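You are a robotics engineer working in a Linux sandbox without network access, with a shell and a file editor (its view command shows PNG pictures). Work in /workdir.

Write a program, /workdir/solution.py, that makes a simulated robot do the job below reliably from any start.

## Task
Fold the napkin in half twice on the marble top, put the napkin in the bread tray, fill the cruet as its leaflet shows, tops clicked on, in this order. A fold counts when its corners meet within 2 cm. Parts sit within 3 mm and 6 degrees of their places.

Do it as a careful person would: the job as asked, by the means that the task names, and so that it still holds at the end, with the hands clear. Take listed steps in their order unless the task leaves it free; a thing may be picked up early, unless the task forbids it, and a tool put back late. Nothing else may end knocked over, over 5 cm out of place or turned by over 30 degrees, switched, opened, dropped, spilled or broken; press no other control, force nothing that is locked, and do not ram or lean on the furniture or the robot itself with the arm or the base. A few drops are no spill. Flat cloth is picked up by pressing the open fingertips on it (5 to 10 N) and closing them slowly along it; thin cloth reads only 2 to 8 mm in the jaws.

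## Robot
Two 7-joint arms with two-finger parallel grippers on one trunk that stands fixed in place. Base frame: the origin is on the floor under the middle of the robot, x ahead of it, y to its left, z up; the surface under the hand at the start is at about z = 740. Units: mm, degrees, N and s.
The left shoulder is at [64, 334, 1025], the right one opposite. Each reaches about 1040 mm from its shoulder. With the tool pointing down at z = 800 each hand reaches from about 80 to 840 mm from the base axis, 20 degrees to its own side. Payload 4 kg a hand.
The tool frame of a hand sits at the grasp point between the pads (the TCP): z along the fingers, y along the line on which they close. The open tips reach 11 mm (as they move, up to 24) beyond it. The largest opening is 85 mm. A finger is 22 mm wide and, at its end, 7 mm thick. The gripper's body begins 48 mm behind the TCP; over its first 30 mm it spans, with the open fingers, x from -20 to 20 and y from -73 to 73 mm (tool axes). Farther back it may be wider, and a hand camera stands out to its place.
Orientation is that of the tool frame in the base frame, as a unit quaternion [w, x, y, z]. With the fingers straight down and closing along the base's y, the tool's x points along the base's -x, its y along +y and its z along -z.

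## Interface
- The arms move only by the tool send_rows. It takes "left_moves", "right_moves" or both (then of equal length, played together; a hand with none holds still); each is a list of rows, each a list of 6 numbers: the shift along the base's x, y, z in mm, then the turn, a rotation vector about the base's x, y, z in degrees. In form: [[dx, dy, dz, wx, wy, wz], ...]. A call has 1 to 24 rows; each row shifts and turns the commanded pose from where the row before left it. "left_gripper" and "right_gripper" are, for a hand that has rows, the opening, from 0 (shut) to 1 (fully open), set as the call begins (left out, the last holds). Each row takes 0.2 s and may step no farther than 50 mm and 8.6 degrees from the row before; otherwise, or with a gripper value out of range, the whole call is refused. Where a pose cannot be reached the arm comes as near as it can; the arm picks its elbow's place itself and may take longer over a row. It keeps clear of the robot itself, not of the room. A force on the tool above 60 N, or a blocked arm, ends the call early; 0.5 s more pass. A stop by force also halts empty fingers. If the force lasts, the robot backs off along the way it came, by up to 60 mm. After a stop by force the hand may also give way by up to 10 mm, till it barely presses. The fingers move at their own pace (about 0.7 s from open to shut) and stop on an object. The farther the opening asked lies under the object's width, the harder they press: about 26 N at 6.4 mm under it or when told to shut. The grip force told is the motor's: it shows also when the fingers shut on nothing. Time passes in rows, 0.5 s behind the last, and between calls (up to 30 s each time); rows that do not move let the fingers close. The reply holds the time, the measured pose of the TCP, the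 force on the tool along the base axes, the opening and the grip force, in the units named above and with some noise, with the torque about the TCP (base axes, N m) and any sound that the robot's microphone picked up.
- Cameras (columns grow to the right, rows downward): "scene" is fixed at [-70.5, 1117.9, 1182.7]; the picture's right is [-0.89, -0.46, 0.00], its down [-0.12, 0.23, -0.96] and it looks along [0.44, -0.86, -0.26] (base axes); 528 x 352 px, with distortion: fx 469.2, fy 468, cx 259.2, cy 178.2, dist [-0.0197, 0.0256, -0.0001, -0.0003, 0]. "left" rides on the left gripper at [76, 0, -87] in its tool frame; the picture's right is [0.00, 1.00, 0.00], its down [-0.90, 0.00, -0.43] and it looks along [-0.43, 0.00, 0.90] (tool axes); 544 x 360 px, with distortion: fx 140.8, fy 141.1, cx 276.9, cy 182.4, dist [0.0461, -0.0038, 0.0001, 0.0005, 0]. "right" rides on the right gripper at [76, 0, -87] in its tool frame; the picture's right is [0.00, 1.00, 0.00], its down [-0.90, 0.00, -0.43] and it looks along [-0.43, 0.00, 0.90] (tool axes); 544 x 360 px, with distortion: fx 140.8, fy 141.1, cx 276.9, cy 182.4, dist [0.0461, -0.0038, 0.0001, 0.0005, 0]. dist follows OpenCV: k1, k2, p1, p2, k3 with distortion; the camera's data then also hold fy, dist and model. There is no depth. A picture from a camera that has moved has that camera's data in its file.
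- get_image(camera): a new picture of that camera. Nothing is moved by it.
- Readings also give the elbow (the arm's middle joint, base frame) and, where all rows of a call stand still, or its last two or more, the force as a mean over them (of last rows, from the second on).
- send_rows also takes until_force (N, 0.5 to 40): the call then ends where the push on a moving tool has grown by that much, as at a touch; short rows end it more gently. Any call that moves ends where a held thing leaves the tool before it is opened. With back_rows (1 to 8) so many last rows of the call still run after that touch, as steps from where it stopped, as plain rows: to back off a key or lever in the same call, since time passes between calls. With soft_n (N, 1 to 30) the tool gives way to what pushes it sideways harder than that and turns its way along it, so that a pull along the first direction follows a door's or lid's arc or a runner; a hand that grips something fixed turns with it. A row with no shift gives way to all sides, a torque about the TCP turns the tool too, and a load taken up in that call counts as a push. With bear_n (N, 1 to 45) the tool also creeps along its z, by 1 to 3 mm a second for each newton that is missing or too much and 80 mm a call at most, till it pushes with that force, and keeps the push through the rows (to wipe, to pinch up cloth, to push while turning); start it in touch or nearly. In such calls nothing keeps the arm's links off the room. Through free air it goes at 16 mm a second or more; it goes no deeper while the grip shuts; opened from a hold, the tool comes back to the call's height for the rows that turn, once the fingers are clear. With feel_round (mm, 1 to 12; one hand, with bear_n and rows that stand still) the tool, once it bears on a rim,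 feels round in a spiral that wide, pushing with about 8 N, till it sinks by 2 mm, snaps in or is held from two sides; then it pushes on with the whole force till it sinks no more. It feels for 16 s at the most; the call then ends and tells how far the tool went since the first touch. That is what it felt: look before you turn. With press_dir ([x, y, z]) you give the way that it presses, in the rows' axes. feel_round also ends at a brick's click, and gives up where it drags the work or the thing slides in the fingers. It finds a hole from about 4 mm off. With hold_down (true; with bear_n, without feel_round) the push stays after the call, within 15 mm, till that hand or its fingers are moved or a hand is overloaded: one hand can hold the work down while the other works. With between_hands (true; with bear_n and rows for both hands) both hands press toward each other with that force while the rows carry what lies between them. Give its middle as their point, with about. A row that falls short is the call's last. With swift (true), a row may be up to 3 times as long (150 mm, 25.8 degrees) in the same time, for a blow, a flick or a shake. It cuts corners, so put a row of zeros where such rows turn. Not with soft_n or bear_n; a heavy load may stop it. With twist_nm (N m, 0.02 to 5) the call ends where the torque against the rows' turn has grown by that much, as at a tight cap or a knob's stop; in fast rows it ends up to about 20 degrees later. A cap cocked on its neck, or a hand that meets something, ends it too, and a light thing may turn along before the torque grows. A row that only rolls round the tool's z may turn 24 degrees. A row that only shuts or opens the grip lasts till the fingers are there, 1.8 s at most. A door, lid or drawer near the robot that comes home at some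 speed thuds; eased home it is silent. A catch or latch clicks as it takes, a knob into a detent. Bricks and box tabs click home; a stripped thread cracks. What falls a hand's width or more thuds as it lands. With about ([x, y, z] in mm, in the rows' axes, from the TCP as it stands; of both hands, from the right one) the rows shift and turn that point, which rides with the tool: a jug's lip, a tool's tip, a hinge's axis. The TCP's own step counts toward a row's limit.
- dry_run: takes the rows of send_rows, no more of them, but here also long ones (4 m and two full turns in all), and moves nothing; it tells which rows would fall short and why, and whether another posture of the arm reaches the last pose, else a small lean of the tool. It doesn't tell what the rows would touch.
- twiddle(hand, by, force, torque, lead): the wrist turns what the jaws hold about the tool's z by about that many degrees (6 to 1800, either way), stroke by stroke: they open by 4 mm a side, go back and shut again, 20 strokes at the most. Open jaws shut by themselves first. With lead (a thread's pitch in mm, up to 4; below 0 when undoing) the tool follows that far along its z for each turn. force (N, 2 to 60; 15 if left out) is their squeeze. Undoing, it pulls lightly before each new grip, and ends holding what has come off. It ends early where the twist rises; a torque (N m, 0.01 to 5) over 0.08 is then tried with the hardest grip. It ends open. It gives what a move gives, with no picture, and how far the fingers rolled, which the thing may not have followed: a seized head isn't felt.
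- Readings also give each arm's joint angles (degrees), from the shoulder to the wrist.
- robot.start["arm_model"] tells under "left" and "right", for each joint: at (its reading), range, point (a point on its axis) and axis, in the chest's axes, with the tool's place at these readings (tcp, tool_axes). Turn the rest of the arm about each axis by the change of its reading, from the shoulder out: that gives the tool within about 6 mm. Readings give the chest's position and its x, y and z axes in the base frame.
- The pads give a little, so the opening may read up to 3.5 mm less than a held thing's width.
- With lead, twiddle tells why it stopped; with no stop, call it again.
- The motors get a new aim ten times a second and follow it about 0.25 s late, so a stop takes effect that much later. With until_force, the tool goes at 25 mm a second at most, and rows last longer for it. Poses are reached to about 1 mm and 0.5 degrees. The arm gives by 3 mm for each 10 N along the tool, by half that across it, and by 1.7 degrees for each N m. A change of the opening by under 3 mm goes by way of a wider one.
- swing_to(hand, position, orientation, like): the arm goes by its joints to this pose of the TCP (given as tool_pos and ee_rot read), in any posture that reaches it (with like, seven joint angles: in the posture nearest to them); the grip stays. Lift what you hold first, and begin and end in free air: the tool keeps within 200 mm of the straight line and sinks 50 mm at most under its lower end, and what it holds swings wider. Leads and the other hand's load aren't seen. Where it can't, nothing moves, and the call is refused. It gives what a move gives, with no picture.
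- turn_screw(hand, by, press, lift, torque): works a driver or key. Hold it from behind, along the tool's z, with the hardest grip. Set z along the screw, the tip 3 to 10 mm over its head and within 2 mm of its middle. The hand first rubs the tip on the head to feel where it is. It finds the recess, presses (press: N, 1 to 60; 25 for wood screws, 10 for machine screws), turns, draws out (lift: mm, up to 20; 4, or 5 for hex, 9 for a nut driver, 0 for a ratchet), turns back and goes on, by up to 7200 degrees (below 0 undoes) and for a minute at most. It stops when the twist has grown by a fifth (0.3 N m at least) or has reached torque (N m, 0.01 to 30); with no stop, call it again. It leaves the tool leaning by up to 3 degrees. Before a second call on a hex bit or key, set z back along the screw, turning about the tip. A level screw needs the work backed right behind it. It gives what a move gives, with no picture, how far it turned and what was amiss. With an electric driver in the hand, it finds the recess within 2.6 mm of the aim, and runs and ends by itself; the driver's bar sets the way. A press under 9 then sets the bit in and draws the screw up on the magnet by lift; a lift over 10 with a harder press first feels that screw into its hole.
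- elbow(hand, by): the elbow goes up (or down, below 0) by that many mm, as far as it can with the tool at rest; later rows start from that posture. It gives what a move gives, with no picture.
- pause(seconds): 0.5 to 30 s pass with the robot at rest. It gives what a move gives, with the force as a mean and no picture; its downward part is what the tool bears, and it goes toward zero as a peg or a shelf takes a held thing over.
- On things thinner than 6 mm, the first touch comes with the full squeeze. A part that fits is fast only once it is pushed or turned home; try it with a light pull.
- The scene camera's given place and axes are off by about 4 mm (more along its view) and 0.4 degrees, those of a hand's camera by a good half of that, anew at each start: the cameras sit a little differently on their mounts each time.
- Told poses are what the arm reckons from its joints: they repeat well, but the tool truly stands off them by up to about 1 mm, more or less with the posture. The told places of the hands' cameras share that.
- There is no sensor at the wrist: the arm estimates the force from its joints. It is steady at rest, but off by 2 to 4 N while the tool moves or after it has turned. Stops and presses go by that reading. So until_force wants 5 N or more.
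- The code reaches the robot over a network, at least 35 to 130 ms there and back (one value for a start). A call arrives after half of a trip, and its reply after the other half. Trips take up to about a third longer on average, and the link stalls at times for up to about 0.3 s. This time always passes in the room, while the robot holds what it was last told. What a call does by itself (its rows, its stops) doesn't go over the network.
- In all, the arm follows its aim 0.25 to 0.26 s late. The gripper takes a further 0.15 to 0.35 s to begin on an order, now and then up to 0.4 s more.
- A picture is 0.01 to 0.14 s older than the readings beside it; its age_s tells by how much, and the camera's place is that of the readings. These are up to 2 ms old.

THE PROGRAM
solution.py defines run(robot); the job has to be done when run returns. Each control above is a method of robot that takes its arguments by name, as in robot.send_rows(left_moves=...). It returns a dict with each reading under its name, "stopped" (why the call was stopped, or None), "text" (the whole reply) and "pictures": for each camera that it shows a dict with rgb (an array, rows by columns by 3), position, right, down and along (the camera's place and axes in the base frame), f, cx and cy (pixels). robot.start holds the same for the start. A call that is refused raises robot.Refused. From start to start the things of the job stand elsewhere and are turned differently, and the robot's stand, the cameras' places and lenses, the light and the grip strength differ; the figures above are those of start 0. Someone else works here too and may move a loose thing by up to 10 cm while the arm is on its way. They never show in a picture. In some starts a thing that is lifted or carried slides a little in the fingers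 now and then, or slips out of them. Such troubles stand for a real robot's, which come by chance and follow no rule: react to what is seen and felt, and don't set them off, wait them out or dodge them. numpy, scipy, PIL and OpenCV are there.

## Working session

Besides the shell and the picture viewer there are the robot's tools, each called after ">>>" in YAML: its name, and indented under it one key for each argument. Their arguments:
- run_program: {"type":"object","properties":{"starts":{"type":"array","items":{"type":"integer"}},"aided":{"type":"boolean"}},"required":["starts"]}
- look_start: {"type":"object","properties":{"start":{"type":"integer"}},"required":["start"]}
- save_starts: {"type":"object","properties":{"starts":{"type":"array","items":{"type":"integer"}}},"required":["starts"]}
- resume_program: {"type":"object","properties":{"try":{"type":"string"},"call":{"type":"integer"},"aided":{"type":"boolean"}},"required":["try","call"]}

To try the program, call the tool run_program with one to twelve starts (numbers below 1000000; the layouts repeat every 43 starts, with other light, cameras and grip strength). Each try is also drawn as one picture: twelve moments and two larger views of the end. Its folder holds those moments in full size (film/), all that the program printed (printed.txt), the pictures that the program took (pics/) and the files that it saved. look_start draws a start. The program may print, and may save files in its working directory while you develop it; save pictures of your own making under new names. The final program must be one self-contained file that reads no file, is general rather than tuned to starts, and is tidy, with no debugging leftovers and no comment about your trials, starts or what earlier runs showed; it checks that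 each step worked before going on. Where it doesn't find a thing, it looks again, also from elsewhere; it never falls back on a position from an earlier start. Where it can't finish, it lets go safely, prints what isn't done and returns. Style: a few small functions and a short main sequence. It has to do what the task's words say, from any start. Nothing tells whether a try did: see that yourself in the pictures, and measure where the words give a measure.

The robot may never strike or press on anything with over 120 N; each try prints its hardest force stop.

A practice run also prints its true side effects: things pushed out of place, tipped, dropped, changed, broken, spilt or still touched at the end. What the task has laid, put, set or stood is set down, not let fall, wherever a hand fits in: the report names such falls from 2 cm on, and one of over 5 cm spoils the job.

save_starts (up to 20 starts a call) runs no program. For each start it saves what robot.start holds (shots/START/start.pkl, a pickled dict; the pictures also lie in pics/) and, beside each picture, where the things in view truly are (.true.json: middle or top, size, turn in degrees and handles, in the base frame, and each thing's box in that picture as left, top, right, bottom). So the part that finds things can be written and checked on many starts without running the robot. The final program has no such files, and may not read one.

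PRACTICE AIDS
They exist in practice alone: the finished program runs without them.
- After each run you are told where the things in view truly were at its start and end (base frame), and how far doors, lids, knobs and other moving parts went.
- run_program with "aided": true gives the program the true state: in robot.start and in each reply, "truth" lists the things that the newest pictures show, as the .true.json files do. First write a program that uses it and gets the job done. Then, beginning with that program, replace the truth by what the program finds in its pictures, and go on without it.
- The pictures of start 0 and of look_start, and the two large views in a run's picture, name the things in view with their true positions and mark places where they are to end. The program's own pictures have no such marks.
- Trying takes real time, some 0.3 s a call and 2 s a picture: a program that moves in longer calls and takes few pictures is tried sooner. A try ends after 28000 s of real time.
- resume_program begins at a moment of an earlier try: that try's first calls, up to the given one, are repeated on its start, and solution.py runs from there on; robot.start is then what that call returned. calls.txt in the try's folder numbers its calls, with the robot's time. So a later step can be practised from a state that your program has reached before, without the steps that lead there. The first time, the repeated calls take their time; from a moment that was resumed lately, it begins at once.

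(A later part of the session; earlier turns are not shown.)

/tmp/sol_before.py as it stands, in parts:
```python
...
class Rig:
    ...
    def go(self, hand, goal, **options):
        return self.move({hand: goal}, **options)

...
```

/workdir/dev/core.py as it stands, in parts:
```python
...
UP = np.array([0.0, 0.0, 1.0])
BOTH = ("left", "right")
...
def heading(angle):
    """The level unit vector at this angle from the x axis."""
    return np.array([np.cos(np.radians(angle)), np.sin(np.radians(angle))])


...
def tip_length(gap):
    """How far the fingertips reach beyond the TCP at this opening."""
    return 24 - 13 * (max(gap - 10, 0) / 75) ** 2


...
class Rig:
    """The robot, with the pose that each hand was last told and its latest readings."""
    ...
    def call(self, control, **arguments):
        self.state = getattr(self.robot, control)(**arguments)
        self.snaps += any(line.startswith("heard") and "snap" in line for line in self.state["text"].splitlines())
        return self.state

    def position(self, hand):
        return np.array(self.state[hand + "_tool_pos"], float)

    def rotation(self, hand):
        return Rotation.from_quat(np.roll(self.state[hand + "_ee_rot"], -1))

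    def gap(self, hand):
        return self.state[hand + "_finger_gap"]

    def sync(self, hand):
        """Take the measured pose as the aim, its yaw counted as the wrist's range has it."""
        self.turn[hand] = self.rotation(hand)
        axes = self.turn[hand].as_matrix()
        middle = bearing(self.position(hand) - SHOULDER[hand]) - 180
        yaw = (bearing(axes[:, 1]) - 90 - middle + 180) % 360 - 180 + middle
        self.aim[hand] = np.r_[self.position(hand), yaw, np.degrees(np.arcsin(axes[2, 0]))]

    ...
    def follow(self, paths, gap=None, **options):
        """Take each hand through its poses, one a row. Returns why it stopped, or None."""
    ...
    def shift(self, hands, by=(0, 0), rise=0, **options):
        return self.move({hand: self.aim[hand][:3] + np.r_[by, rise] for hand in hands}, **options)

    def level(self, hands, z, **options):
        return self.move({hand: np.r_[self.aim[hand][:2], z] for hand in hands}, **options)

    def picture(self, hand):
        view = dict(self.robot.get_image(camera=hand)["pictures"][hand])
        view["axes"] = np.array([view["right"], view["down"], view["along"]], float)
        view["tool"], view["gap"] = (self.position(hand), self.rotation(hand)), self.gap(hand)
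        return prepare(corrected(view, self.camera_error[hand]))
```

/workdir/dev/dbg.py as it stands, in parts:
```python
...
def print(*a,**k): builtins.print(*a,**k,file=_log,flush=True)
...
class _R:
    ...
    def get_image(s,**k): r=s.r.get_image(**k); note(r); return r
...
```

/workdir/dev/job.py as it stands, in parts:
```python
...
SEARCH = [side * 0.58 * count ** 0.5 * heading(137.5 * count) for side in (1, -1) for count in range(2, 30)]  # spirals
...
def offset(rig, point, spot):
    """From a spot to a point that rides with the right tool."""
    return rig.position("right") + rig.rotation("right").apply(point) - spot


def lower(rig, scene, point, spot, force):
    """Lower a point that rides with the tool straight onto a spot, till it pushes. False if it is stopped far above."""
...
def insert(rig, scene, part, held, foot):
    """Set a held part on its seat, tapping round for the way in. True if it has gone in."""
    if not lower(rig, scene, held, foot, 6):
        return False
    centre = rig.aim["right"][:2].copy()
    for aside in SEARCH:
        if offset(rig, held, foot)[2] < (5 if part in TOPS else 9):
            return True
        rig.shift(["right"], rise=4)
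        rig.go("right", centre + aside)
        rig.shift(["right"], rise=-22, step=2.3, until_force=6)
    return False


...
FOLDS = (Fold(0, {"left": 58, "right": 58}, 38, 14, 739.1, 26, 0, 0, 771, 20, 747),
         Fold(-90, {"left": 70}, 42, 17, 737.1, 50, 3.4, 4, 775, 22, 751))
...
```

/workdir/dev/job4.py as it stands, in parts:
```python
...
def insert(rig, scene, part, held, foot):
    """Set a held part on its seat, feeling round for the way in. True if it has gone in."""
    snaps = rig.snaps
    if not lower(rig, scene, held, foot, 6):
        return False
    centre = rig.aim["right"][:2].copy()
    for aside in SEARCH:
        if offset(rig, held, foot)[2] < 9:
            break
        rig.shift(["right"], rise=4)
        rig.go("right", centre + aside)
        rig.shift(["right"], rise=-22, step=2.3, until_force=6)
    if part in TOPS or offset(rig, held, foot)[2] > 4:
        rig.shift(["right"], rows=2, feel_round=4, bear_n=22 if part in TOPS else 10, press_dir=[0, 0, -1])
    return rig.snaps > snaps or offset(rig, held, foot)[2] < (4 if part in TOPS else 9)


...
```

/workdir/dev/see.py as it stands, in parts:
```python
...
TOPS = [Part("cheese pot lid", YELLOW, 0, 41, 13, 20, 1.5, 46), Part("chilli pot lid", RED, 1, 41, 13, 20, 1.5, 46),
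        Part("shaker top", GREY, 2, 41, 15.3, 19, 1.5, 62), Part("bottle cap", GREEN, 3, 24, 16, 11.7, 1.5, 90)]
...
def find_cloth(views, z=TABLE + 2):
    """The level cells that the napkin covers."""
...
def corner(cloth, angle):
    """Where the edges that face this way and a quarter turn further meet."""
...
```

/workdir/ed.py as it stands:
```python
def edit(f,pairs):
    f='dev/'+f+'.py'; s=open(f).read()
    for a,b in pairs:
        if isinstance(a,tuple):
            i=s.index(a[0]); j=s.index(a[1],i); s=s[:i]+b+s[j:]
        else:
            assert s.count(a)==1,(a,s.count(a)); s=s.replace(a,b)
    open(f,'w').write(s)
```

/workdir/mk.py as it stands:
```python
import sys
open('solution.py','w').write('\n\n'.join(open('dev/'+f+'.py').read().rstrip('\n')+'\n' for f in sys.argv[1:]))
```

```bash
cd /workdir && grep -h -A1 "^FOLDS" dev/job[0-9].py; cp dev/job.py dev/job7.py; cp dev/core.py dev/core7.py; cp dev/see.py dev/see7.py; python3 - <<'E'
from ed import *
edit('job',[('''    if not lower(rig, scene, held, foot, 6):
        return False
    centre = rig.aim["right"][:2].copy()
    for aside in SEARCH:
        if offset(rig, held, foot)[2] < (5 if part in TOPS else 9):
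''','''    snaps = rig.snaps
    if not lower(rig, scene, held, foot, 6):
        return False
    centre = rig.aim["right"][:2].copy()
    for aside in SEARCH:
        if rig.snaps > snaps or offset(rig, held, foot)[2] < (5 if part in TOPS else 9):
''')])
E
cat > dev/x9.py <<'E'
T={}
import cv2
IM=[]
VAR=0
def look(rig,tag='',turn=0):
    r=rig.robot.get_image(camera='left')
    for t in r['truth']: T[t['name']]=t
    c=np.array(T['napkin']['own_corners']); M=np.array([np.r_[heading(turn),0],np.r_[heading(turn+90),0],UP])
    tip=rig.position('left')-24*UP
    print(tag,[np.round(M@(c[i]-(tip if tag!='end' else c[2]))).astype(int).tolist() for i in (0,3)],'tip',np.round(M@(tip-c[2])).astype(int),'top',T['napkin']['top_z'],'c2',c[2,:2],'gap',rig.gap('left'))
    IM.append(r['pictures']['left']['rgb'][60:300,120:420])
    return c
def rock(rig,axis,angle,n):
    w=np.r_[0,0,0,axis*angle/n,0]
    rig.call('send_rows',left_moves=[w.tolist()]*n,about=[0,0,-24]) if angle>0 else rig.call('send_rows',left_moves=[w.tolist()]*n,about=(rig.rotation('left').apply(24*UP)).tolist())
def run(robot):
    rig=Rig(robot)
    for h in BOTH: rig.sync(h)
    way=FOLDS[1]; turn=rig.aim['left'][3]+90; along,left=heading(turn),heading(turn+90); insets=dict(way.hands); t=turn
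    c=look(rig,'held',t)
    cloth=find_cloth([rig.picture('left')]); cloth=cloth[(cloth-rig.aim['left'][:2])@along>90]
    short = way.short - way.bunched * np.clip(rig.gap("left"), 2.5, 5.5)
    goal=corner(cloth,turn)+(-70+way.aside)*left-short*along
    share = np.arange(1, 17)[:, None] / 16
    forward, down = np.sin(share * np.pi / 2), (1 - np.cos(share * np.pi)) / 2
    P=rig.aim['left'] + forward * np.r_[goal - rig.aim['left'][:2], 0, 0, 0]+ down * np.r_[0, 0, way.release - rig.aim['left'][2], 0, 0]
    if VAR==0:
        for a,b in ((0,3),(3,6),(6,9),(9,16)): rig.follow({'left':P[a:b]}); look(rig,'lay%d'%b,t)
    if VAR==1:
        rig.follow({'left':P[:K]}); look(rig,'mid',t)
        rock(rig,left,ANG,8); look(rig,'rock',t)
        rock(rig,left,-ANG,8); look(rig,'back',t)
        rig.follow({'left':P[K:]}); look(rig,'laid',t)
    rig.shift(insets,rows=3,gap=way.sweep_gap); look(rig,'open',t)
    rig.level(insets,way.sweep_height+tip_length(way.sweep_gap),rows=2)
    rig.shift(insets,42*along,rows=8); look(rig,'sweep',t)
    rig.shift(insets,rise=30,rows=3); rig.level(insets,900); look(rig,'end',t)
    cv2.imwrite('seq.png',np.vstack([np.hstack(IM[:4]),np.hstack(IM[4:8])])[...,::-1])
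E
python3 mk.py core see job x9
```

```text
FOLDS = (Fold(0, {"left": 58, "right": 58}, 38, 14, 739.1, 26, 771, 20, 747),
         Fold(-90, {"left": 70}, 42, 17, 737.1, 33, 775, 22, 751))
--
FOLDS = (Fold(0, {"left": 58, "right": 58}, 38, 14, 739.1, 26, 0, 771, 20, 747),
         Fold(-90, {"left": 70}, 42, 17, 737.1, 33, 5, 775, 22, 751))
--
FOLDS = (Fold(0, {"left": 58, "right": 58}, 38, 14, 739.1, 26, 0, 771, 20, 747),
         Fold(-90, {"left": 70}, 42, 17, 737.1, 38, 1, 775, 22, 751))
--
FOLDS = (Fold(0, {"left": 58, "right": 58}, 38, 14, 739.1, 26, 0, 771, 20, 747),
         Fold(-90, {"left": 70}, 42, 17, 737.1, 38, 1, 775, 22, 751))
--
FOLDS = (Fold(0, {"left": 58, "right": 58}, 38, 14, 739.1, 26, 0, 771, 20, 747),
         Fold(-90, {"left": 70}, 42, 17, 737.1, 34, 4, 775, 22, 751))
--
FOLDS = (Fold(0, {"left": 58, "right": 58}, 38, 14, 739.1, 26, 0, 771, 20, 747),
         Fold(-90, {"left": 70}, 42, 17, 737.1, 34, 4, 775, 22, 751))
```

>>> resume_program:
  try: "057_start1048"
  call: 95
  aided: true

```text
start 1048: the program ran to its end; ended at 186 s after 18 calls; force stops 0; side effects: none; picture: runs/059_start1048/film.png
truly, at the start (base frame, mm): napkin middle [540.0, 40.0, 741.0], its own corners [[378.0, 167.0, 741.0], [406.0, -115.0, 741.0], [703.0, -94.0, 741.0], [675.0, 194.0, 741.0]], 99% lying open; marble top top [643.0, -15.0, 740.0], turned -90.0 degrees; tray top [610.0, 327.0, 745.0], turned -119.0 degrees; cruet stand middle [649.0, -234.0, 751.0], turned 125.0 degrees; oil bottle middle [509.0, -340.0, 791.0], turned 13.0 degrees; salt shaker middle [716.0, -452.0, 775.0], turned 43.0 degrees; chilli pot middle [441.0, -367.0, 767.0], turned -79.0 degrees; cheese pot middle [362.0, -353.0, 767.0], turned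 -81.0 degrees; bottle cap middle [732.0, -378.0, 748.0], turned 52.0 degrees; shaker top middle [381.0, -188.0, 749.0], turned 22.0 degrees; chilli pot lid middle [508.0, -276.0, 747.0], turned 173.0 degrees; cheese pot lid middle [461.0, -433.0, 747.0], turned -9.0 degrees; bread tray middle [610.0, 327.0, 757.0], turned -119.0 degrees
truly, at the end (base frame, mm): napkin middle [542.0, 22.0, 743.0], its own corners [[628.0, -36.0, 741.0], [619.0, -38.0, 742.0], [620.0, -39.0, 741.0], [552.0, 27.0, 743.0]], 27% lying open; marble top top [643.0, -15.0, 740.0], turned -90.0 degrees; tray top [634.0, 355.0, 745.0], turned -116.0 degrees; cruet stand middle [649.0, -234.0, 751.0], turned 125.0 degrees; oil bottle middle [509.0, -340.0, 791.0], turned 13.0 degrees; salt shaker middle [716.0, -452.0, 775.0], turned 43.0 degrees; chilli pot middle [441.0, -367.0, 767.0], turned -79.0 degrees; cheese pot middle [362.0, -353.0, 767.0], turned -81.0 degrees; bottle cap middle [732.0, -378.0, 748.0], turned 52.0 degrees; shaker top middle [381.0, -188.0, 749.0], turned 22.0 degrees; chilli pot lid middle [508.0, -276.0, 747.0], turned 173.0 degrees; cheese pot lid middle [461.0, -433.0, 747.0], turned -9.0 degrees; cruet leaflet middle [879.0, -200.0, 873.0], turned -90.0 degrees; bread tray middle [634.0, 355.0, 757.0], turned -116.0 degrees
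truly, parts that move: mailer right inner wall turns from 90 (shut) to 0 (open) degrees: 0 at the start, 0 to 0 on the way, 0 at the end; mailer right lid wing turns from 90 (shut) to 0 (open) degrees: 0 at the start, 0 to 0 on the way, 0 at the end
held [[-36, 54, 17], [-31, 17, -34]] tip [-198  -82  125] top 886.0 c2 [621. -38.] gap 3.6
lay3 [[-34, 56, 19], [-40, 12, -23]] tip [-152  -77  116] top 878.0 c2 [621. -39.] gap 3.6
lay6 [[-27, 62, 17], [-37, 14, -29]] tip [-109  -72   90] top 849.0 c2 [621. -39.] gap 3.6
lay9 [[-18, 67, 17], [-35, 16, -32]] tip [-74 -69  56] top 814.0 c2 [621. -39.] gap 3.6
lay16 [[-22, 65, 22], [-44, 7, 10]] tip [-36 -65  10] top 773.0 c2 [620. -38.] gap 3.6
open [[21, 71, 17], [-46, 34, 9]] tip [-36 -65  10] top 769.0 c2 [620. -38.] gap 21.6
sweep [[-7, 74, -8], [-76, 2, -7]] tip [  5 -66   9] top 764.0 c2 [621. -39.] gap 21.6
end [[-2, 8, 0], [-74, -60, 2]] tip [  5 -65 135] top 764.0 c2 [620. -39.] gap 21.6
```

>>> resume_program:
  try: "057_start1054"
  call: 119
  aided: true

```text
start 1054: the program ran to its end; ended at 213 s after 18 calls; force stops 0; side effects: none; picture: runs/060_start1054/film.png
truly, at the start (base frame, mm): napkin middle [648.0, 29.0, 741.0], its own corners [[491.0, 161.0, 741.0], [508.0, -121.0, 741.0], [805.0, -111.0, 741.0], [787.0, 186.0, 741.0]], 100% lying open; marble top top [743.0, -15.0, 740.0], turned -90.0 degrees; tray top [535.0, 332.0, 745.0], turned -87.0 degrees; cruet stand middle [740.0, -283.0, 751.0], turned -89.0 degrees; oil bottle middle [524.0, -360.0, 791.0], turned 127.0 degrees; salt shaker middle [458.0, -105.0, 775.0], turned 30.0 degrees; chilli pot middle [705.0, -402.0, 767.0], turned -136.0 degrees; cheese pot middle [611.0, -218.0, 767.0], turned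 172.0 degrees; bottle cap middle [503.0, -245.0, 748.0], turned 173.0 degrees; shaker top middle [618.0, -327.0, 749.0], turned -63.0 degrees; chilli pot lid middle [636.0, -427.0, 747.0], turned 96.0 degrees; cheese pot lid middle [699.0, -162.0, 747.0], turned 86.0 degrees; bread tray middle [535.0, 332.0, 757.0], turned -87.0 degrees
truly, at the end (base frame, mm): napkin middle [592.0, 7.0, 743.0], its own corners [[670.0, -59.0, 744.0], [668.0, -60.0, 742.0], [669.0, -61.0, 741.0], [574.0, 19.0, 743.0]], 27% lying open; marble top top [743.0, -15.0, 740.0], turned -90.0 degrees; tray top [535.0, 332.0, 745.0], turned -87.0 degrees; cruet stand middle [740.0, -283.0, 751.0], turned -89.0 degrees; oil bottle middle [524.0, -360.0, 791.0], turned 127.0 degrees; salt shaker middle [432.0, -56.0, 760.0], turned 30.0 degrees; chilli pot middle [705.0, -402.0, 767.0], turned -136.0 degrees; cheese pot middle [611.0, -218.0, 767.0], turned 172.0 degrees; bottle cap middle [503.0, -245.0, 748.0], turned 173.0 degrees; shaker top middle [618.0, -327.0, 749.0], turned -63.0 degrees; chilli pot lid middle [636.0, -427.0, 747.0], turned 96.0 degrees; cheese pot lid middle [699.0, -162.0, 747.0], turned 86.0 degrees; cruet leaflet middle [941.0, -138.0, 873.0], turned -90.0 degrees; bread tray middle [535.0, 332.0, 757.0], turned -87.0 degrees
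truly, parts that move: mailer right inner wall turns from 90 (shut) to 0 (open) degrees: 0 at the start, 0 to 0 on the way, 0 at the end
held [[-42, 41, 0], [-44, 21, -11]] tip [-200  -71  127] top 884.0 c2 [669. -61.] gap 2.9
lay3 [[-42, 41, 0], [-45, 17, 4]] tip [-154  -70  117] top 873.0 c2 [669. -61.] gap 2.9
lay6 [[-38, 47, 0], [-44, 16, 1]] tip [-111  -69   90] top 847.0 c2 [669. -61.] gap 2.9
lay9 [[-35, 52, 1], [-44, 16, 2]] tip [-77 -68  57] top 813.0 c2 [669. -61.] gap 2.9
lay16 [[-33, 54, -2], [-17, 24, 33]] tip [-40 -68  10] top 784.0 c2 [669. -61.] gap 2.9
open [[15, 71, 20], [-27, 26, 32]] tip [-41 -68  10] top 783.0 c2 [669. -61.] gap 21.6
sweep [[-4, 69, -6], [-83, -24, -7]] tip [  2 -68   9] top 760.0 c2 [669. -61.] gap 21.6
end [[-2, 1, 3], [-86, -90, 2]] tip [  1 -68 135] top 759.0 c2 [669. -61.] gap 21.6
```

```bash
cd /workdir && python3 -c "
import cv2,numpy as np
a=np.vstack([cv2.imread('runs/%s/seq.png'%r) for r in ('059_start1048','060_start1054')]); cv2.imwrite('v/a.png',cv2.resize(a,None,fx=1.25,fy=1.25,interpolation=cv2.INTER_CUBIC))"; ls -la --time-style=full-iso runs/059_start1048 runs/060_start1054 | cut -c30-90
```

```text
 4096 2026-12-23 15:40:22.472277943 +0000 .
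12288 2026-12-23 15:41:06.572279307 +0000 ..
 2328 1970-01-01 00:00:00.000000000 +0000 calls.txt
 4096 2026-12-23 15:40:22.464277943 +0000 film
02521 1970-01-01 00:00:00.000000000 +0000 film.png
 4096 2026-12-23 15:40:04.294032591 +0000 pics
  705 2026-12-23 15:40:04.300277381 +0000 printed.txt
33850 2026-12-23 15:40:04.336277382 +0000 seq.png
56281 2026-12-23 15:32:08.880667427 +0000 solution.py



 4096 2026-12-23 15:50:32.052296791 +0000 .
12288 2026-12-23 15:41:06.572279307 +0000 ..
 2834 1970-01-01 00:00:00.000000000 +0000 calls.txt
 4096 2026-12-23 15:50:32.044296790 +0000 film
62674 1970-01-01 00:00:00.000000000 +0000 film.png
 4096 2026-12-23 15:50:09.041334760 +0000 pics
  699 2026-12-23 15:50:09.048296079 +0000 printed.txt
77726 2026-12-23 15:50:09.076296080 +0000 seq.png
56281 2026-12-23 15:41:06.581065175 +0000 solution.py
```

View /workdir/v/a.png

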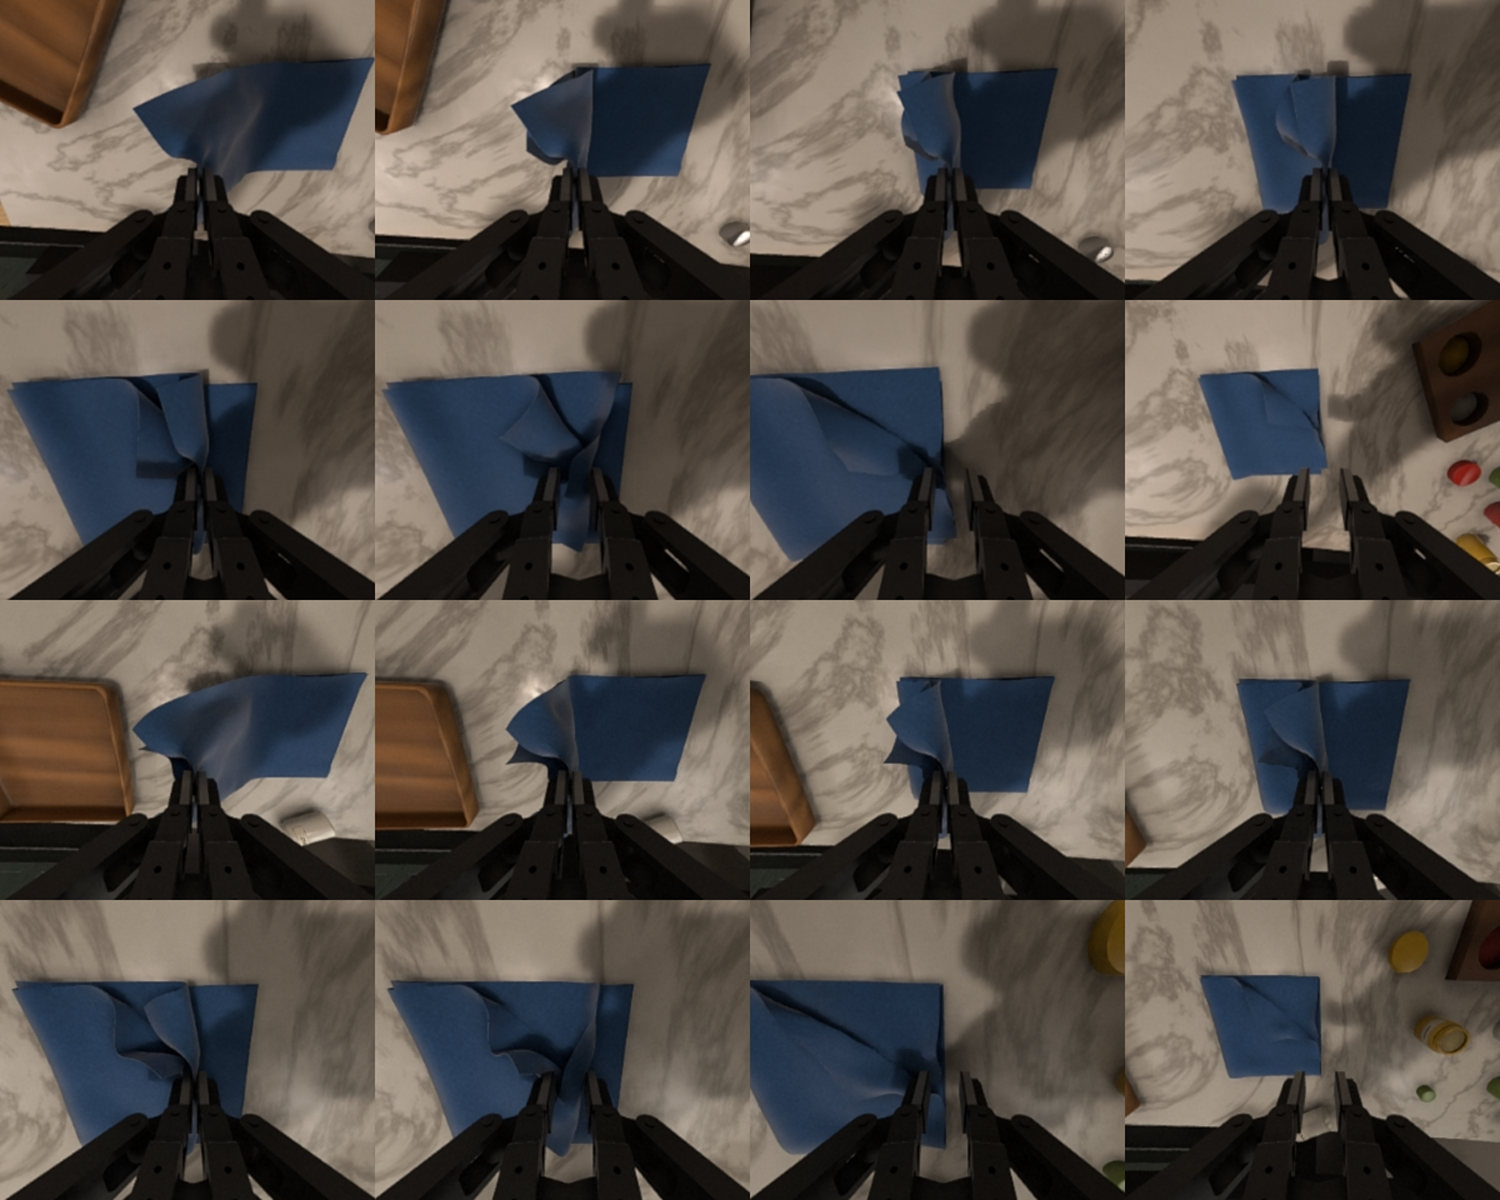

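```bash
cd /workdir && python3 - <<'E'
s=open('dev/x9.py').read()
a=s.index('    if VAR==0:'); b=s.index("    rig.shift(insets,rise=30,rows=3)")
s=s[:a]+'''    rig.follow({'left':P}); look(rig,'laid',t)
    def rows(shift,turn,n,**k): rig.call('send_rows',left_moves=[(np.r_[shift,turn]/n).tolist()]*n,about=rig.rotation('left').apply(24*UP).tolist(),**k)
    A=np.r_[along,0]; L=np.r_[left,0]
    if VAR==2:
        rows(0*UP,-45*UP,7); look(rig,'yaw',t)
        rows(0*UP,0*UP,3,left_gripper=22/85); look(rig,'open',t)
        rows(42*A,0*UP,8); look(rig,'sweep',t)
        rows(40*UP,45*UP,7)
    if VAR==3:
        rows(4*UP,35*L,6); look(rig,'roll',t)
        rows(0*UP,0*UP,3,left_gripper=16/85); look(rig,'open',t)
        rows(42*A-4*UP,-35*L,8); look(rig,'sweep',t)
    rig.sync('left')
'''+s[b:]
s=s.replace("np.vstack([np.hstack(IM[:4]),np.hstack(IM[4:8])])","np.hstack(IM[1:])").replace('VAR=0','VAR=2')
open('dev/x9.py','w').write(s)
E
python3 mk.py core see job x9
```

```text
(no output)
```

>>> resume_program:
  try: "057_start1048"
  call: 95
  aided: true

```text
start 1048: the program ran to its end; ended at 187 s after 14 calls; force stops 0; side effects: none; picture: runs/061_start1048/film.png
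truly, at the start (base frame, mm): napkin middle [540.0, 40.0, 741.0], its own corners [[378.0, 167.0, 741.0], [406.0, -115.0, 741.0], [703.0, -94.0, 741.0], [675.0, 194.0, 741.0]], 99% lying open; marble top top [643.0, -15.0, 740.0], turned -90.0 degrees; tray top [610.0, 327.0, 745.0], turned -119.0 degrees; cruet stand middle [649.0, -234.0, 751.0], turned 125.0 degrees; oil bottle middle [509.0, -340.0, 791.0], turned 13.0 degrees; salt shaker middle [716.0, -452.0, 775.0], turned 43.0 degrees; chilli pot middle [441.0, -367.0, 767.0], turned -79.0 degrees; cheese pot middle [362.0, -353.0, 767.0], turned -81.0 degrees; bottle cap middle [732.0, -378.0, 748.0], turned 52.0 degrees; shaker top middle [381.0, -188.0, 749.0], turned 22.0 degrees; chilli pot lid middle [508.0, -276.0, 747.0], turned 173.0 degrees; cheese pot lid middle [461.0, -433.0, 747.0], turned -9.0 degrees; bread tray middle [610.0, 327.0, 757.0], turned -119.0 degrees
truly, at the end (base frame, mm): napkin middle [543.0, 18.0, 743.0], its own corners [[624.0, -45.0, 742.0], [619.0, -38.0, 742.0], [621.0, -38.0, 741.0], [617.0, -44.0, 743.0]], 26% lying open; marble top top [643.0, -15.0, 740.0], turned -90.0 degrees; tray top [634.0, 355.0, 745.0], turned -116.0 degrees; cruet stand middle [649.0, -234.0, 751.0], turned 125.0 degrees; oil bottle middle [509.0, -340.0, 791.0], turned 13.0 degrees; salt shaker middle [716.0, -452.0, 775.0], turned 43.0 degrees; chilli pot middle [441.0, -367.0, 767.0], turned -79.0 degrees; cheese pot middle [362.0, -353.0, 767.0], turned -81.0 degrees; bottle cap middle [732.0, -378.0, 748.0], turned 52.0 degrees; shaker top middle [381.0, -188.0, 749.0], turned 22.0 degrees; chilli pot lid middle [508.0, -276.0, 747.0], turned 173.0 degrees; cheese pot lid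 middle [461.0, -433.0, 747.0], turned -9.0 degrees; cruet leaflet middle [879.0, -200.0, 873.0], turned -90.0 degrees; bread tray middle [634.0, 355.0, 757.0], turned -116.0 degrees
held [[-36, 54, 17], [-31, 17, -34]] tip [-198  -82  125] top 886.0 c2 [621. -38.] gap 3.6
laid [[-23, 65, 21], [-44, 7, 10]] tip [-36 -65  10] top 772.0 c2 [620. -38.] gap 3.6
yaw [[16, 55, 37], [-24, 27, 26]] tip [-36 -65  10] top 788.0 c2 [620. -38.] gap 3.6
open [[27, 68, 17], [-27, 44, 17]] tip [-36 -65  10] top 770.0 c2 [620. -38.] gap 22.5
sweep [[1, 67, -8], [-49, 24, 37]] tip [  6 -66  10] top 788.0 c2 [621. -38.] gap 22.5
end [[7, 2, 1], [5, -5, 2]] tip [  6 -66 134] top 757.0 c2 [621. -38.] gap 22.5
```

>>> resume_program:
  try: "057_start1054"
  call: 119
  aided: true

```text
start 1054: the program ran to its end; ended at 214 s after 14 calls; force stops 0; side effects: none; picture: runs/062_start1054/film.png
truly, at the start (base frame, mm): napkin middle [648.0, 29.0, 741.0], its own corners [[491.0, 161.0, 741.0], [508.0, -121.0, 741.0], [805.0, -111.0, 741.0], [787.0, 186.0, 741.0]], 100% lying open; marble top top [743.0, -15.0, 740.0], turned -90.0 degrees; tray top [535.0, 332.0, 745.0], turned -87.0 degrees; cruet stand middle [740.0, -283.0, 751.0], turned -89.0 degrees; oil bottle middle [524.0, -360.0, 791.0], turned 127.0 degrees; salt shaker middle [458.0, -105.0, 775.0], turned 30.0 degrees; chilli pot middle [705.0, -402.0, 767.0], turned -136.0 degrees; cheese pot middle [611.0, -218.0, 767.0], turned 172.0 degrees; bottle cap middle [503.0, -245.0, 748.0], turned 173.0 degrees; shaker top middle [618.0, -327.0, 749.0], turned -63.0 degrees; chilli pot lid middle [636.0, -427.0, 747.0], turned 96.0 degrees; cheese pot lid middle [699.0, -162.0, 747.0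], turned 86.0 degrees; bread tray middle [535.0, 332.0, 757.0], turned -87.0 degrees
truly, at the end (base frame, mm): napkin middle [595.0, 2.0, 743.0], its own corners [[664.0, -72.0, 745.0], [666.0, -67.0, 742.0], [667.0, -67.0, 741.0], [651.0, -60.0, 746.0]], 27% lying open; marble top top [743.0, -15.0, 740.0], turned -90.0 degrees; tray top [535.0, 332.0, 745.0], turned -87.0 degrees; cruet stand middle [740.0, -283.0, 751.0], turned -89.0 degrees; oil bottle middle [524.0, -360.0, 791.0], turned 127.0 degrees; salt shaker middle [432.0, -56.0, 760.0], turned 30.0 degrees; chilli pot middle [705.0, -402.0, 767.0], turned -136.0 degrees; cheese pot middle [611.0, -218.0, 767.0], turned 172.0 degrees; bottle cap middle [503.0, -245.0, 748.0], turned 173.0 degrees; shaker top middle [618.0, -327.0, 749.0], turned -63.0 degrees; chilli pot lid middle [636.0, -427.0, 747.0], turned 96.0 degrees; cheese pot lid middle [699.0, -162.0, 747.0], turned 86.0 degrees; cruet leaflet middle [941.0, -138.0, 873.0], turned -90.0 degrees; bread tray middle [535.0, 332.0, 757.0], turned -87.0 degrees
held [[-42, 41, 0], [-44, 21, -11]] tip [-200  -71  127] top 884.0 c2 [669. -61.] gap 2.9
laid [[-33, 54, -2], [-20, 20, 34]] tip [-40 -68  10] top 785.0 c2 [669. -61.] gap 2.9
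yaw [[6, 59, 21], [15, 32, 28]] tip [-40 -66  10] top 779.0 c2 [667. -61.] gap 2.9
open [[30, 65, 11], [17, 44, 17]] tip [-40 -66  10] top 768.0 c2 [667. -61.] gap 21.6
sweep [[9, 62, -8], [-4, 50, -2]] tip [ -5 -66   9] top 759.0 c2 [667. -67.] gap 21.6
end [[5, -3, 4], [-8, -16, 5]] tip [ -5 -66 134] top 758.0 c2 [667. -67.] gap 21.6
```

```bash
cd /workdir && sed -i 's/^VAR=2/VAR=3/' dev/x9.py && python3 mk.py core see job x9
```

```text
(no output)
```

>>> resume_program:
  try: "057_start1048"
  call: 95
  aided: true

```text
start 1048: the program ran to its end; ended at 189 s after 13 calls; force stops 0; side effects: none; picture: runs/063_start1048/film.png
truly, at the start (base frame, mm): napkin middle [540.0, 40.0, 741.0], its own corners [[378.0, 167.0, 741.0], [406.0, -115.0, 741.0], [703.0, -94.0, 741.0], [675.0, 194.0, 741.0]], 99% lying open; marble top top [643.0, -15.0, 740.0], turned -90.0 degrees; tray top [610.0, 327.0, 745.0], turned -119.0 degrees; cruet stand middle [649.0, -234.0, 751.0], turned 125.0 degrees; oil bottle middle [509.0, -340.0, 791.0], turned 13.0 degrees; salt shaker middle [716.0, -452.0, 775.0], turned 43.0 degrees; chilli pot middle [441.0, -367.0, 767.0], turned -79.0 degrees; cheese pot middle [362.0, -353.0, 767.0], turned -81.0 degrees; bottle cap middle [732.0, -378.0, 748.0], turned 52.0 degrees; shaker top middle [381.0, -188.0, 749.0], turned 22.0 degrees; chilli pot lid middle [508.0, -276.0, 747.0], turned 173.0 degrees; cheese pot lid middle [461.0, -433.0, 747.0], turned -9.0 degrees; bread tray middle [610.0, 327.0, 757.0], turned -119.0 degrees
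truly, at the end (base frame, mm): napkin middle [544.0, 20.0, 743.0], its own corners [[630.0, -39.0, 741.0], [619.0, -38.0, 742.0], [621.0, -38.0, 741.0], [559.0, 30.0, 743.0]], 27% lying open; marble top top [643.0, -15.0, 740.0], turned -90.0 degrees; tray top [634.0, 355.0, 745.0], turned -116.0 degrees; cruet stand middle [649.0, -234.0, 751.0], turned 125.0 degrees; oil bottle middle [509.0, -340.0, 791.0], turned 13.0 degrees; salt shaker middle [716.0, -452.0, 775.0], turned 43.0 degrees; chilli pot middle [441.0, -367.0, 767.0], turned -79.0 degrees; cheese pot middle [362.0, -353.0, 767.0], turned -81.0 degrees; bottle cap middle [732.0, -378.0, 748.0], turned 52.0 degrees; shaker top middle [381.0, -188.0, 749.0], turned 22.0 degrees; chilli pot lid middle [508.0, -276.0, 747.0], turned 173.0 degrees; cheese pot lid middle [461.0, -433.0, 747.0], turned -9.0 degrees; cruet leaflet middle [879.0, -200.0, 873.0], turned -90.0 degrees; bread tray middle [634.0, 355.0, 757.0], turned -116.0 degrees
held [[-36, 54, 17], [-31, 16, -34]] tip [-198  -82  125] top 886.0 c2 [621. -38.] gap 3.6
laid [[-23, 65, 21], [-44, 7, 10]] tip [-36 -65  10] top 772.0 c2 [620. -38.] gap 3.6
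roll [[-23, 65, 32], [-59, 24, -8]] tip [-23 -67  10] top 783.0 c2 [621. -38.] gap 3.6
open [[12, 74, 19], [-59, 27, -8]] tip [-23 -66  10] top 773.0 c2 [621. -38.] gap 18.0
sweep [[-4, 75, -9], [-81, 10, -8]] tip [  6 -66  10] top 765.0 c2 [621. -38.] gap 15.9
end [[2, 9, 0], [-75, -54, 2]] tip [  6 -66 135] top 764.0 c2 [621. -38.] gap 15.9
```

>>> resume_program:
  try: "057_start1054"
  call: 119
  aided: true

```text
start 1054: the program crashed; ended at 210 s after 11 calls; force stops 0; side effects: cr napkin is still touched; picture: runs/064_start1054/film.png
truly, at the start (base frame, mm): napkin middle [648.0, 29.0, 741.0], its own corners [[491.0, 161.0, 741.0], [508.0, -121.0, 741.0], [805.0, -111.0, 741.0], [787.0, 186.0, 741.0]], 100% lying open; marble top top [743.0, -15.0, 740.0], turned -90.0 degrees; tray top [535.0, 332.0, 745.0], turned -87.0 degrees; cruet stand middle [740.0, -283.0, 751.0], turned -89.0 degrees; oil bottle middle [524.0, -360.0, 791.0], turned 127.0 degrees; salt shaker middle [458.0, -105.0, 775.0], turned 30.0 degrees; chilli pot middle [705.0, -402.0, 767.0], turned -136.0 degrees; cheese pot middle [611.0, -218.0, 767.0], turned 172.0 degrees; bottle cap middle [503.0, -245.0, 748.0], turned 173.0 degrees; shaker top middle [618.0, -327.0, 749.0], turned -63.0 degrees; chilli pot lid middle [636.0, -427.0, 747.0], turned 96.0 degrees; cheese pot lid middle [699.0, -162.0, 747.0], turned 86.0 degrees; bread tray middle [535.0, 332.0, 757.0], turned -87.0 degrees
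truly, at the end (base frame, mm): napkin middle [592.0, 7.0, 743.0], its own corners [[670.0, -59.0, 742.0], [668.0, -59.0, 742.0], [669.0, -60.0, 741.0], [575.0, 20.0, 743.0]], 26% lying open; tray top [535.0, 332.0, 745.0], turned -87.0 degrees; cruet stand middle [740.0, -283.0, 751.0], turned -89.0 degrees; oil bottle middle [524.0, -360.0, 791.0], turned 127.0 degrees; salt shaker middle [432.0, -56.0, 760.0], turned 30.0 degrees; chilli pot middle [705.0, -402.0, 767.0], turned -136.0 degrees; cheese pot middle [611.0, -218.0, 767.0], turned 172.0 degrees; bottle cap middle [503.0, -245.0, 748.0], turned 173.0 degrees; shaker top middle [618.0, -327.0, 749.0], turned -63.0 degrees; chilli pot lid middle [636.0, -427.0, 747.0], turned 96.0 degrees; cheese pot lid middle [699.0, -162.0, 747.0], turned 86.0 degrees; cruet leaflet middle [941.0, -138.0, 873.0], turned -90.0 degrees; bread tray middle [535.0, 332.0, 757.0], turned -87.0 degrees
held [[-42, 41, 0], [-44, 21, -11]] tip [-200  -71  127] top 884.0 c2 [669. -61.] gap 2.9
laid [[-32, 54, -4], [-18, 24, 32]] tip [-40 -68  11] top 784.0 c2 [669. -61.] gap 2.9
roll [[-35, 60, 16], [-40, 5, 31]] tip [-30 -69  10] top 782.0 c2 [669. -60.] gap 2.9
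open [[5, 71, 22], [-57, -16, -8]] tip [-30 -69  10] top 774.0 c2 [669. -60.] gap 15.6
sweep [[2, 70, -8], [-83, -20, -7]] tip [ -3 -69   9] top 762.0 c2 [669. -60.] gap 15.6
Traceback (most recent call last):
  File "solution.py", line 1205, in run
    rig.shift(insets,rise=30,rows=3); rig.level(insets,900); look(rig,'end',t)
    ~~~~~~~~~^^^^^^^^^^^^^^^^^^^^^^^
  File "solution.py", line 142, in shift
    return self.move({hand: self.aim[hand][:3] + np.r_[by, rise] for hand in hands}, **options)
           ~~~~~~~~~^^^^^^^^^^^^^^^^^^^^^^^^^^^^^^^^^^^^^^^^^^^^^^^^^^^^^^^^^^^^^^^^^^^^^^^^^^^
  File "solution.py", line 133, in move
    stopped = self.follow({hand: self.aim[hand] + share * way for hand, way in ways.items()}, **options)
  File "solution.py", line 120, in follow
    stopped = self.call("send_rows", **options)["stopped"]
              ~~~~~~~~~^^^^^^^^^^^^^^^^^^^^^^^^
  File "solution.py", line 78, in call
    self.state = getattr(self.robot, control)(**arguments)
                 ~~~~~~~~~~~~~~~~~~~~~~~~~~~~^^^^^^^^^^^^^
Refused: row 1 steps farther than a row can; nothing moved
```

```bash
cd /workdir && python3 -c "
import cv2,numpy as np,glob
a=np.vstack([cv2.imread(glob.glob('runs/%03d*/seq.png'%r)[0]) for r in (61,62,63,64)]); cv2.imwrite('v/a.png',a)"
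```

```text
Traceback (most recent call last):
  File "<string>", line 3, in <module>
    a=np.vstack([cv2.imread(glob.glob('runs/%03d*/seq.png'%r)[0]) for r in (61,62,63,64)]); cv2.imwrite('v/a.png',a)
                            ~~~~~~~~~~~~~~~~~~~~~~~~~~~~~~~~~^^^
IndexError: list index out of range
```

View /workdir/v/a.png

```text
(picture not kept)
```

```bash
cd /workdir && python3 - <<'E'
s=open('dev/x9.py').read()
a=s.index("    rig.follow({'left':P}); look(rig,'laid',t)"); b=s.index("    cv2.imwrite")
s=s[:a]+'''    y0=rig.aim['left'][3]
    Q=P[:8].copy(); Q[:,3]-=np.arange(1,9)*8; rig.follow({'left':Q}); rig.go('left',np.r_[Q[-1,:3],y0-85],rows=4); look(rig,'twist',t)
    rig.go('left',np.r_[Q[-1,:3],y0-70]); Q=P[8:].copy(); Q[:,3]-=np.linspace(64,25,8); rig.follow({'left':Q}); look(rig,'laid',t)
    rig.shift(insets,rows=3,gap=way.sweep_gap); look(rig,'open',t)
    rig.level(insets,way.sweep_height+tip_length(way.sweep_gap),rows=2)
    rig.shift(insets,42*along,rows=8); look(rig,'sweep',t)
    rig.shift(insets,rise=30,rows=3); rig.level(insets,900); look(rig,'end',t)
'''+s[b:]
open('dev/x9.py','w').write(s)
E
python3 mk.py core see job x9
```

```text
(no output)
```

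>>> resume_program:
  try: "057_start1048"
  call: 95
  aided: true

```text
start 1048: the program ran to its end; ended at 187 s after 16 calls; force stops 0; side effects: none; picture: runs/065_start1048/film.png
truly, at the start (base frame, mm): napkin middle [540.0, 40.0, 741.0], its own corners [[378.0, 167.0, 741.0], [406.0, -115.0, 741.0], [703.0, -94.0, 741.0], [675.0, 194.0, 741.0]], 99% lying open; marble top top [643.0, -15.0, 740.0], turned -90.0 degrees; tray top [610.0, 327.0, 745.0], turned -119.0 degrees; cruet stand middle [649.0, -234.0, 751.0], turned 125.0 degrees; oil bottle middle [509.0, -340.0, 791.0], turned 13.0 degrees; salt shaker middle [716.0, -452.0, 775.0], turned 43.0 degrees; chilli pot middle [441.0, -367.0, 767.0], turned -79.0 degrees; cheese pot middle [362.0, -353.0, 767.0], turned -81.0 degrees; bottle cap middle [732.0, -378.0, 748.0], turned 52.0 degrees; shaker top middle [381.0, -188.0, 749.0], turned 22.0 degrees; chilli pot lid middle [508.0, -276.0, 747.0], turned 173.0 degrees; cheese pot lid middle [461.0, -433.0, 747.0], turned -9.0 degrees; bread tray middle [610.0, 327.0, 757.0], turned -119.0 degrees
truly, at the end (base frame, mm): napkin middle [544.0, 5.0, 743.0], its own corners [[616.0, -68.0, 741.0], [622.0, -45.0, 742.0], [624.0, -46.0, 741.0], [615.0, -66.0, 742.0]], 27% lying open; marble top top [643.0, -15.0, 740.0], turned -90.0 degrees; tray top [634.0, 355.0, 745.0], turned -116.0 degrees; cruet stand middle [649.0, -234.0, 751.0], turned 125.0 degrees; oil bottle middle [509.0, -340.0, 791.0], turned 13.0 degrees; salt shaker middle [716.0, -452.0, 775.0], turned 43.0 degrees; chilli pot middle [441.0, -367.0, 767.0], turned -79.0 degrees; cheese pot middle [362.0, -353.0, 767.0], turned -81.0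 degrees; bottle cap middle [732.0, -378.0, 748.0], turned 52.0 degrees; shaker top middle [381.0, -188.0, 749.0], turned 22.0 degrees; chilli pot lid middle [508.0, -276.0, 747.0], turned 173.0 degrees; cheese pot lid middle [461.0, -433.0, 747.0], turned -9.0 degrees; cruet leaflet middle [879.0, -200.0, 873.0], turned -90.0 degrees; bread tray middle [634.0, 355.0, 757.0], turned -116.0 degrees
held [[-36, 54, 17], [-31, 16, -34]] tip [-198  -82  125] top 886.0 c2 [621. -38.] gap 3.6
twist [[41, 46, 22], [-5, 37, -31]] tip [-83 -70  68] top 832.0 c2 [621. -38.] gap 3.3
laid [[29, 63, 15], [-27, 46, 6]] tip [-39 -65  10] top 768.0 c2 [621. -41.] gap 3.3
open [[42, 59, 16], [-29, 51, -6]] tip [-39 -65  10] top 771.0 c2 [621. -41.] gap 22.5
sweep [[24, 58, -5], [-11, 43, 30]] tip [ -3 -68  10] top 781.0 c2 [624. -46.] gap 22.5
end [[21, -11, 0], [19, -11, 1]] tip [ -2 -68 135] top 759.0 c2 [624. -46.] gap 22.5
```

>>> resume_program:
  try: "057_start1054"
  call: 119
  aided: true

```text
start 1054: the program ran to its end; ended at 214 s after 16 calls; force stops 0; side effects: none; picture: runs/066_start1054/film.png
truly, at the start (base frame, mm): napkin middle [648.0, 29.0, 741.0], its own corners [[491.0, 161.0, 741.0], [508.0, -121.0, 741.0], [805.0, -111.0, 741.0], [787.0, 186.0, 741.0]], 100% lying open; marble top top [743.0, -15.0, 740.0], turned -90.0 degrees; tray top [535.0, 332.0, 745.0], turned -87.0 degrees; cruet stand middle [740.0, -283.0, 751.0], turned -89.0 degrees; oil bottle middle [524.0, -360.0, 791.0], turned 127.0 degrees; salt shaker middle [458.0, -105.0, 775.0], turned 30.0 degrees; chilli pot middle [705.0, -402.0, 767.0], turned -136.0 degrees; cheese pot middle [611.0, -218.0, 767.0], turned 172.0 degrees; bottle cap middle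 [503.0, -245.0, 748.0], turned 173.0 degrees; shaker top middle [618.0, -327.0, 749.0], turned -63.0 degrees; chilli pot lid middle [636.0, -427.0, 747.0], turned 96.0 degrees; cheese pot lid middle [699.0, -162.0, 747.0], turned 86.0 degrees; bread tray middle [535.0, 332.0, 757.0], turned -87.0 degrees
truly, at the end (base frame, mm): napkin middle [591.0, 2.0, 744.0], its own corners [[656.0, -74.0, 748.0], [668.0, -60.0, 742.0], [669.0, -61.0, 741.0], [646.0, -66.0, 748.0]], 26% lying open; marble top top [743.0, -15.0, 740.0], turned -90.0 degrees; tray top [535.0, 332.0, 745.0], turned -87.0 degrees; cruet stand middle [740.0, -283.0, 751.0], turned -89.0 degrees; oil bottle middle [524.0, -360.0, 791.0], turned 127.0 degrees; salt shaker middle [432.0, -56.0, 760.0], turned 30.0 degrees; chilli pot middle [705.0, -402.0, 767.0], turned -136.0 degrees; cheese pot middle [611.0, -218.0, 767.0], turned 172.0 degrees; bottle cap middle [503.0, -245.0, 748.0], turned 173.0 degrees; shaker top middle [618.0, -327.0, 749.0], turned -63.0 degrees; chilli pot lid middle [636.0, -427.0, 747.0], turned 96.0 degrees; cheese pot lid middle [699.0, -162.0, 747.0], turned 86.0 degrees; cruet leaflet middle [941.0, -138.0, 873.0], turned -90.0 degrees; bread tray middle [535.0, 332.0, 757.0], turned -87.0 degrees
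held [[-42, 41, 0], [-44, 21, -11]] tip [-200  -71  127] top 884.0 c2 [669. -61.] gap 2.9
twist [[29, 48, 6], [21, 42, 12]] tip [-87 -69  68] top 824.0 c2 [669. -61.] gap 2.3
laid [[23, 63, 3], [-2, 31, 31]] tip [-40 -68  10] top 782.0 c2 [669. -61.] gap 2.9
open [[23, 64, 11], [-26, 37, 24]] tip [-40 -68  10] top 775.0 c2 [669. -61.] gap 21.6
sweep [[11, 54, -1], [2, 45, -1]] tip [  2 -68   9] top 759.0 c2 [669. -61.] gap 21.6
end [[12, -14, 7], [4, -23, 7]] tip [  1 -68 135] top 760.0 c2 [669. -61.] gap 21.6
```

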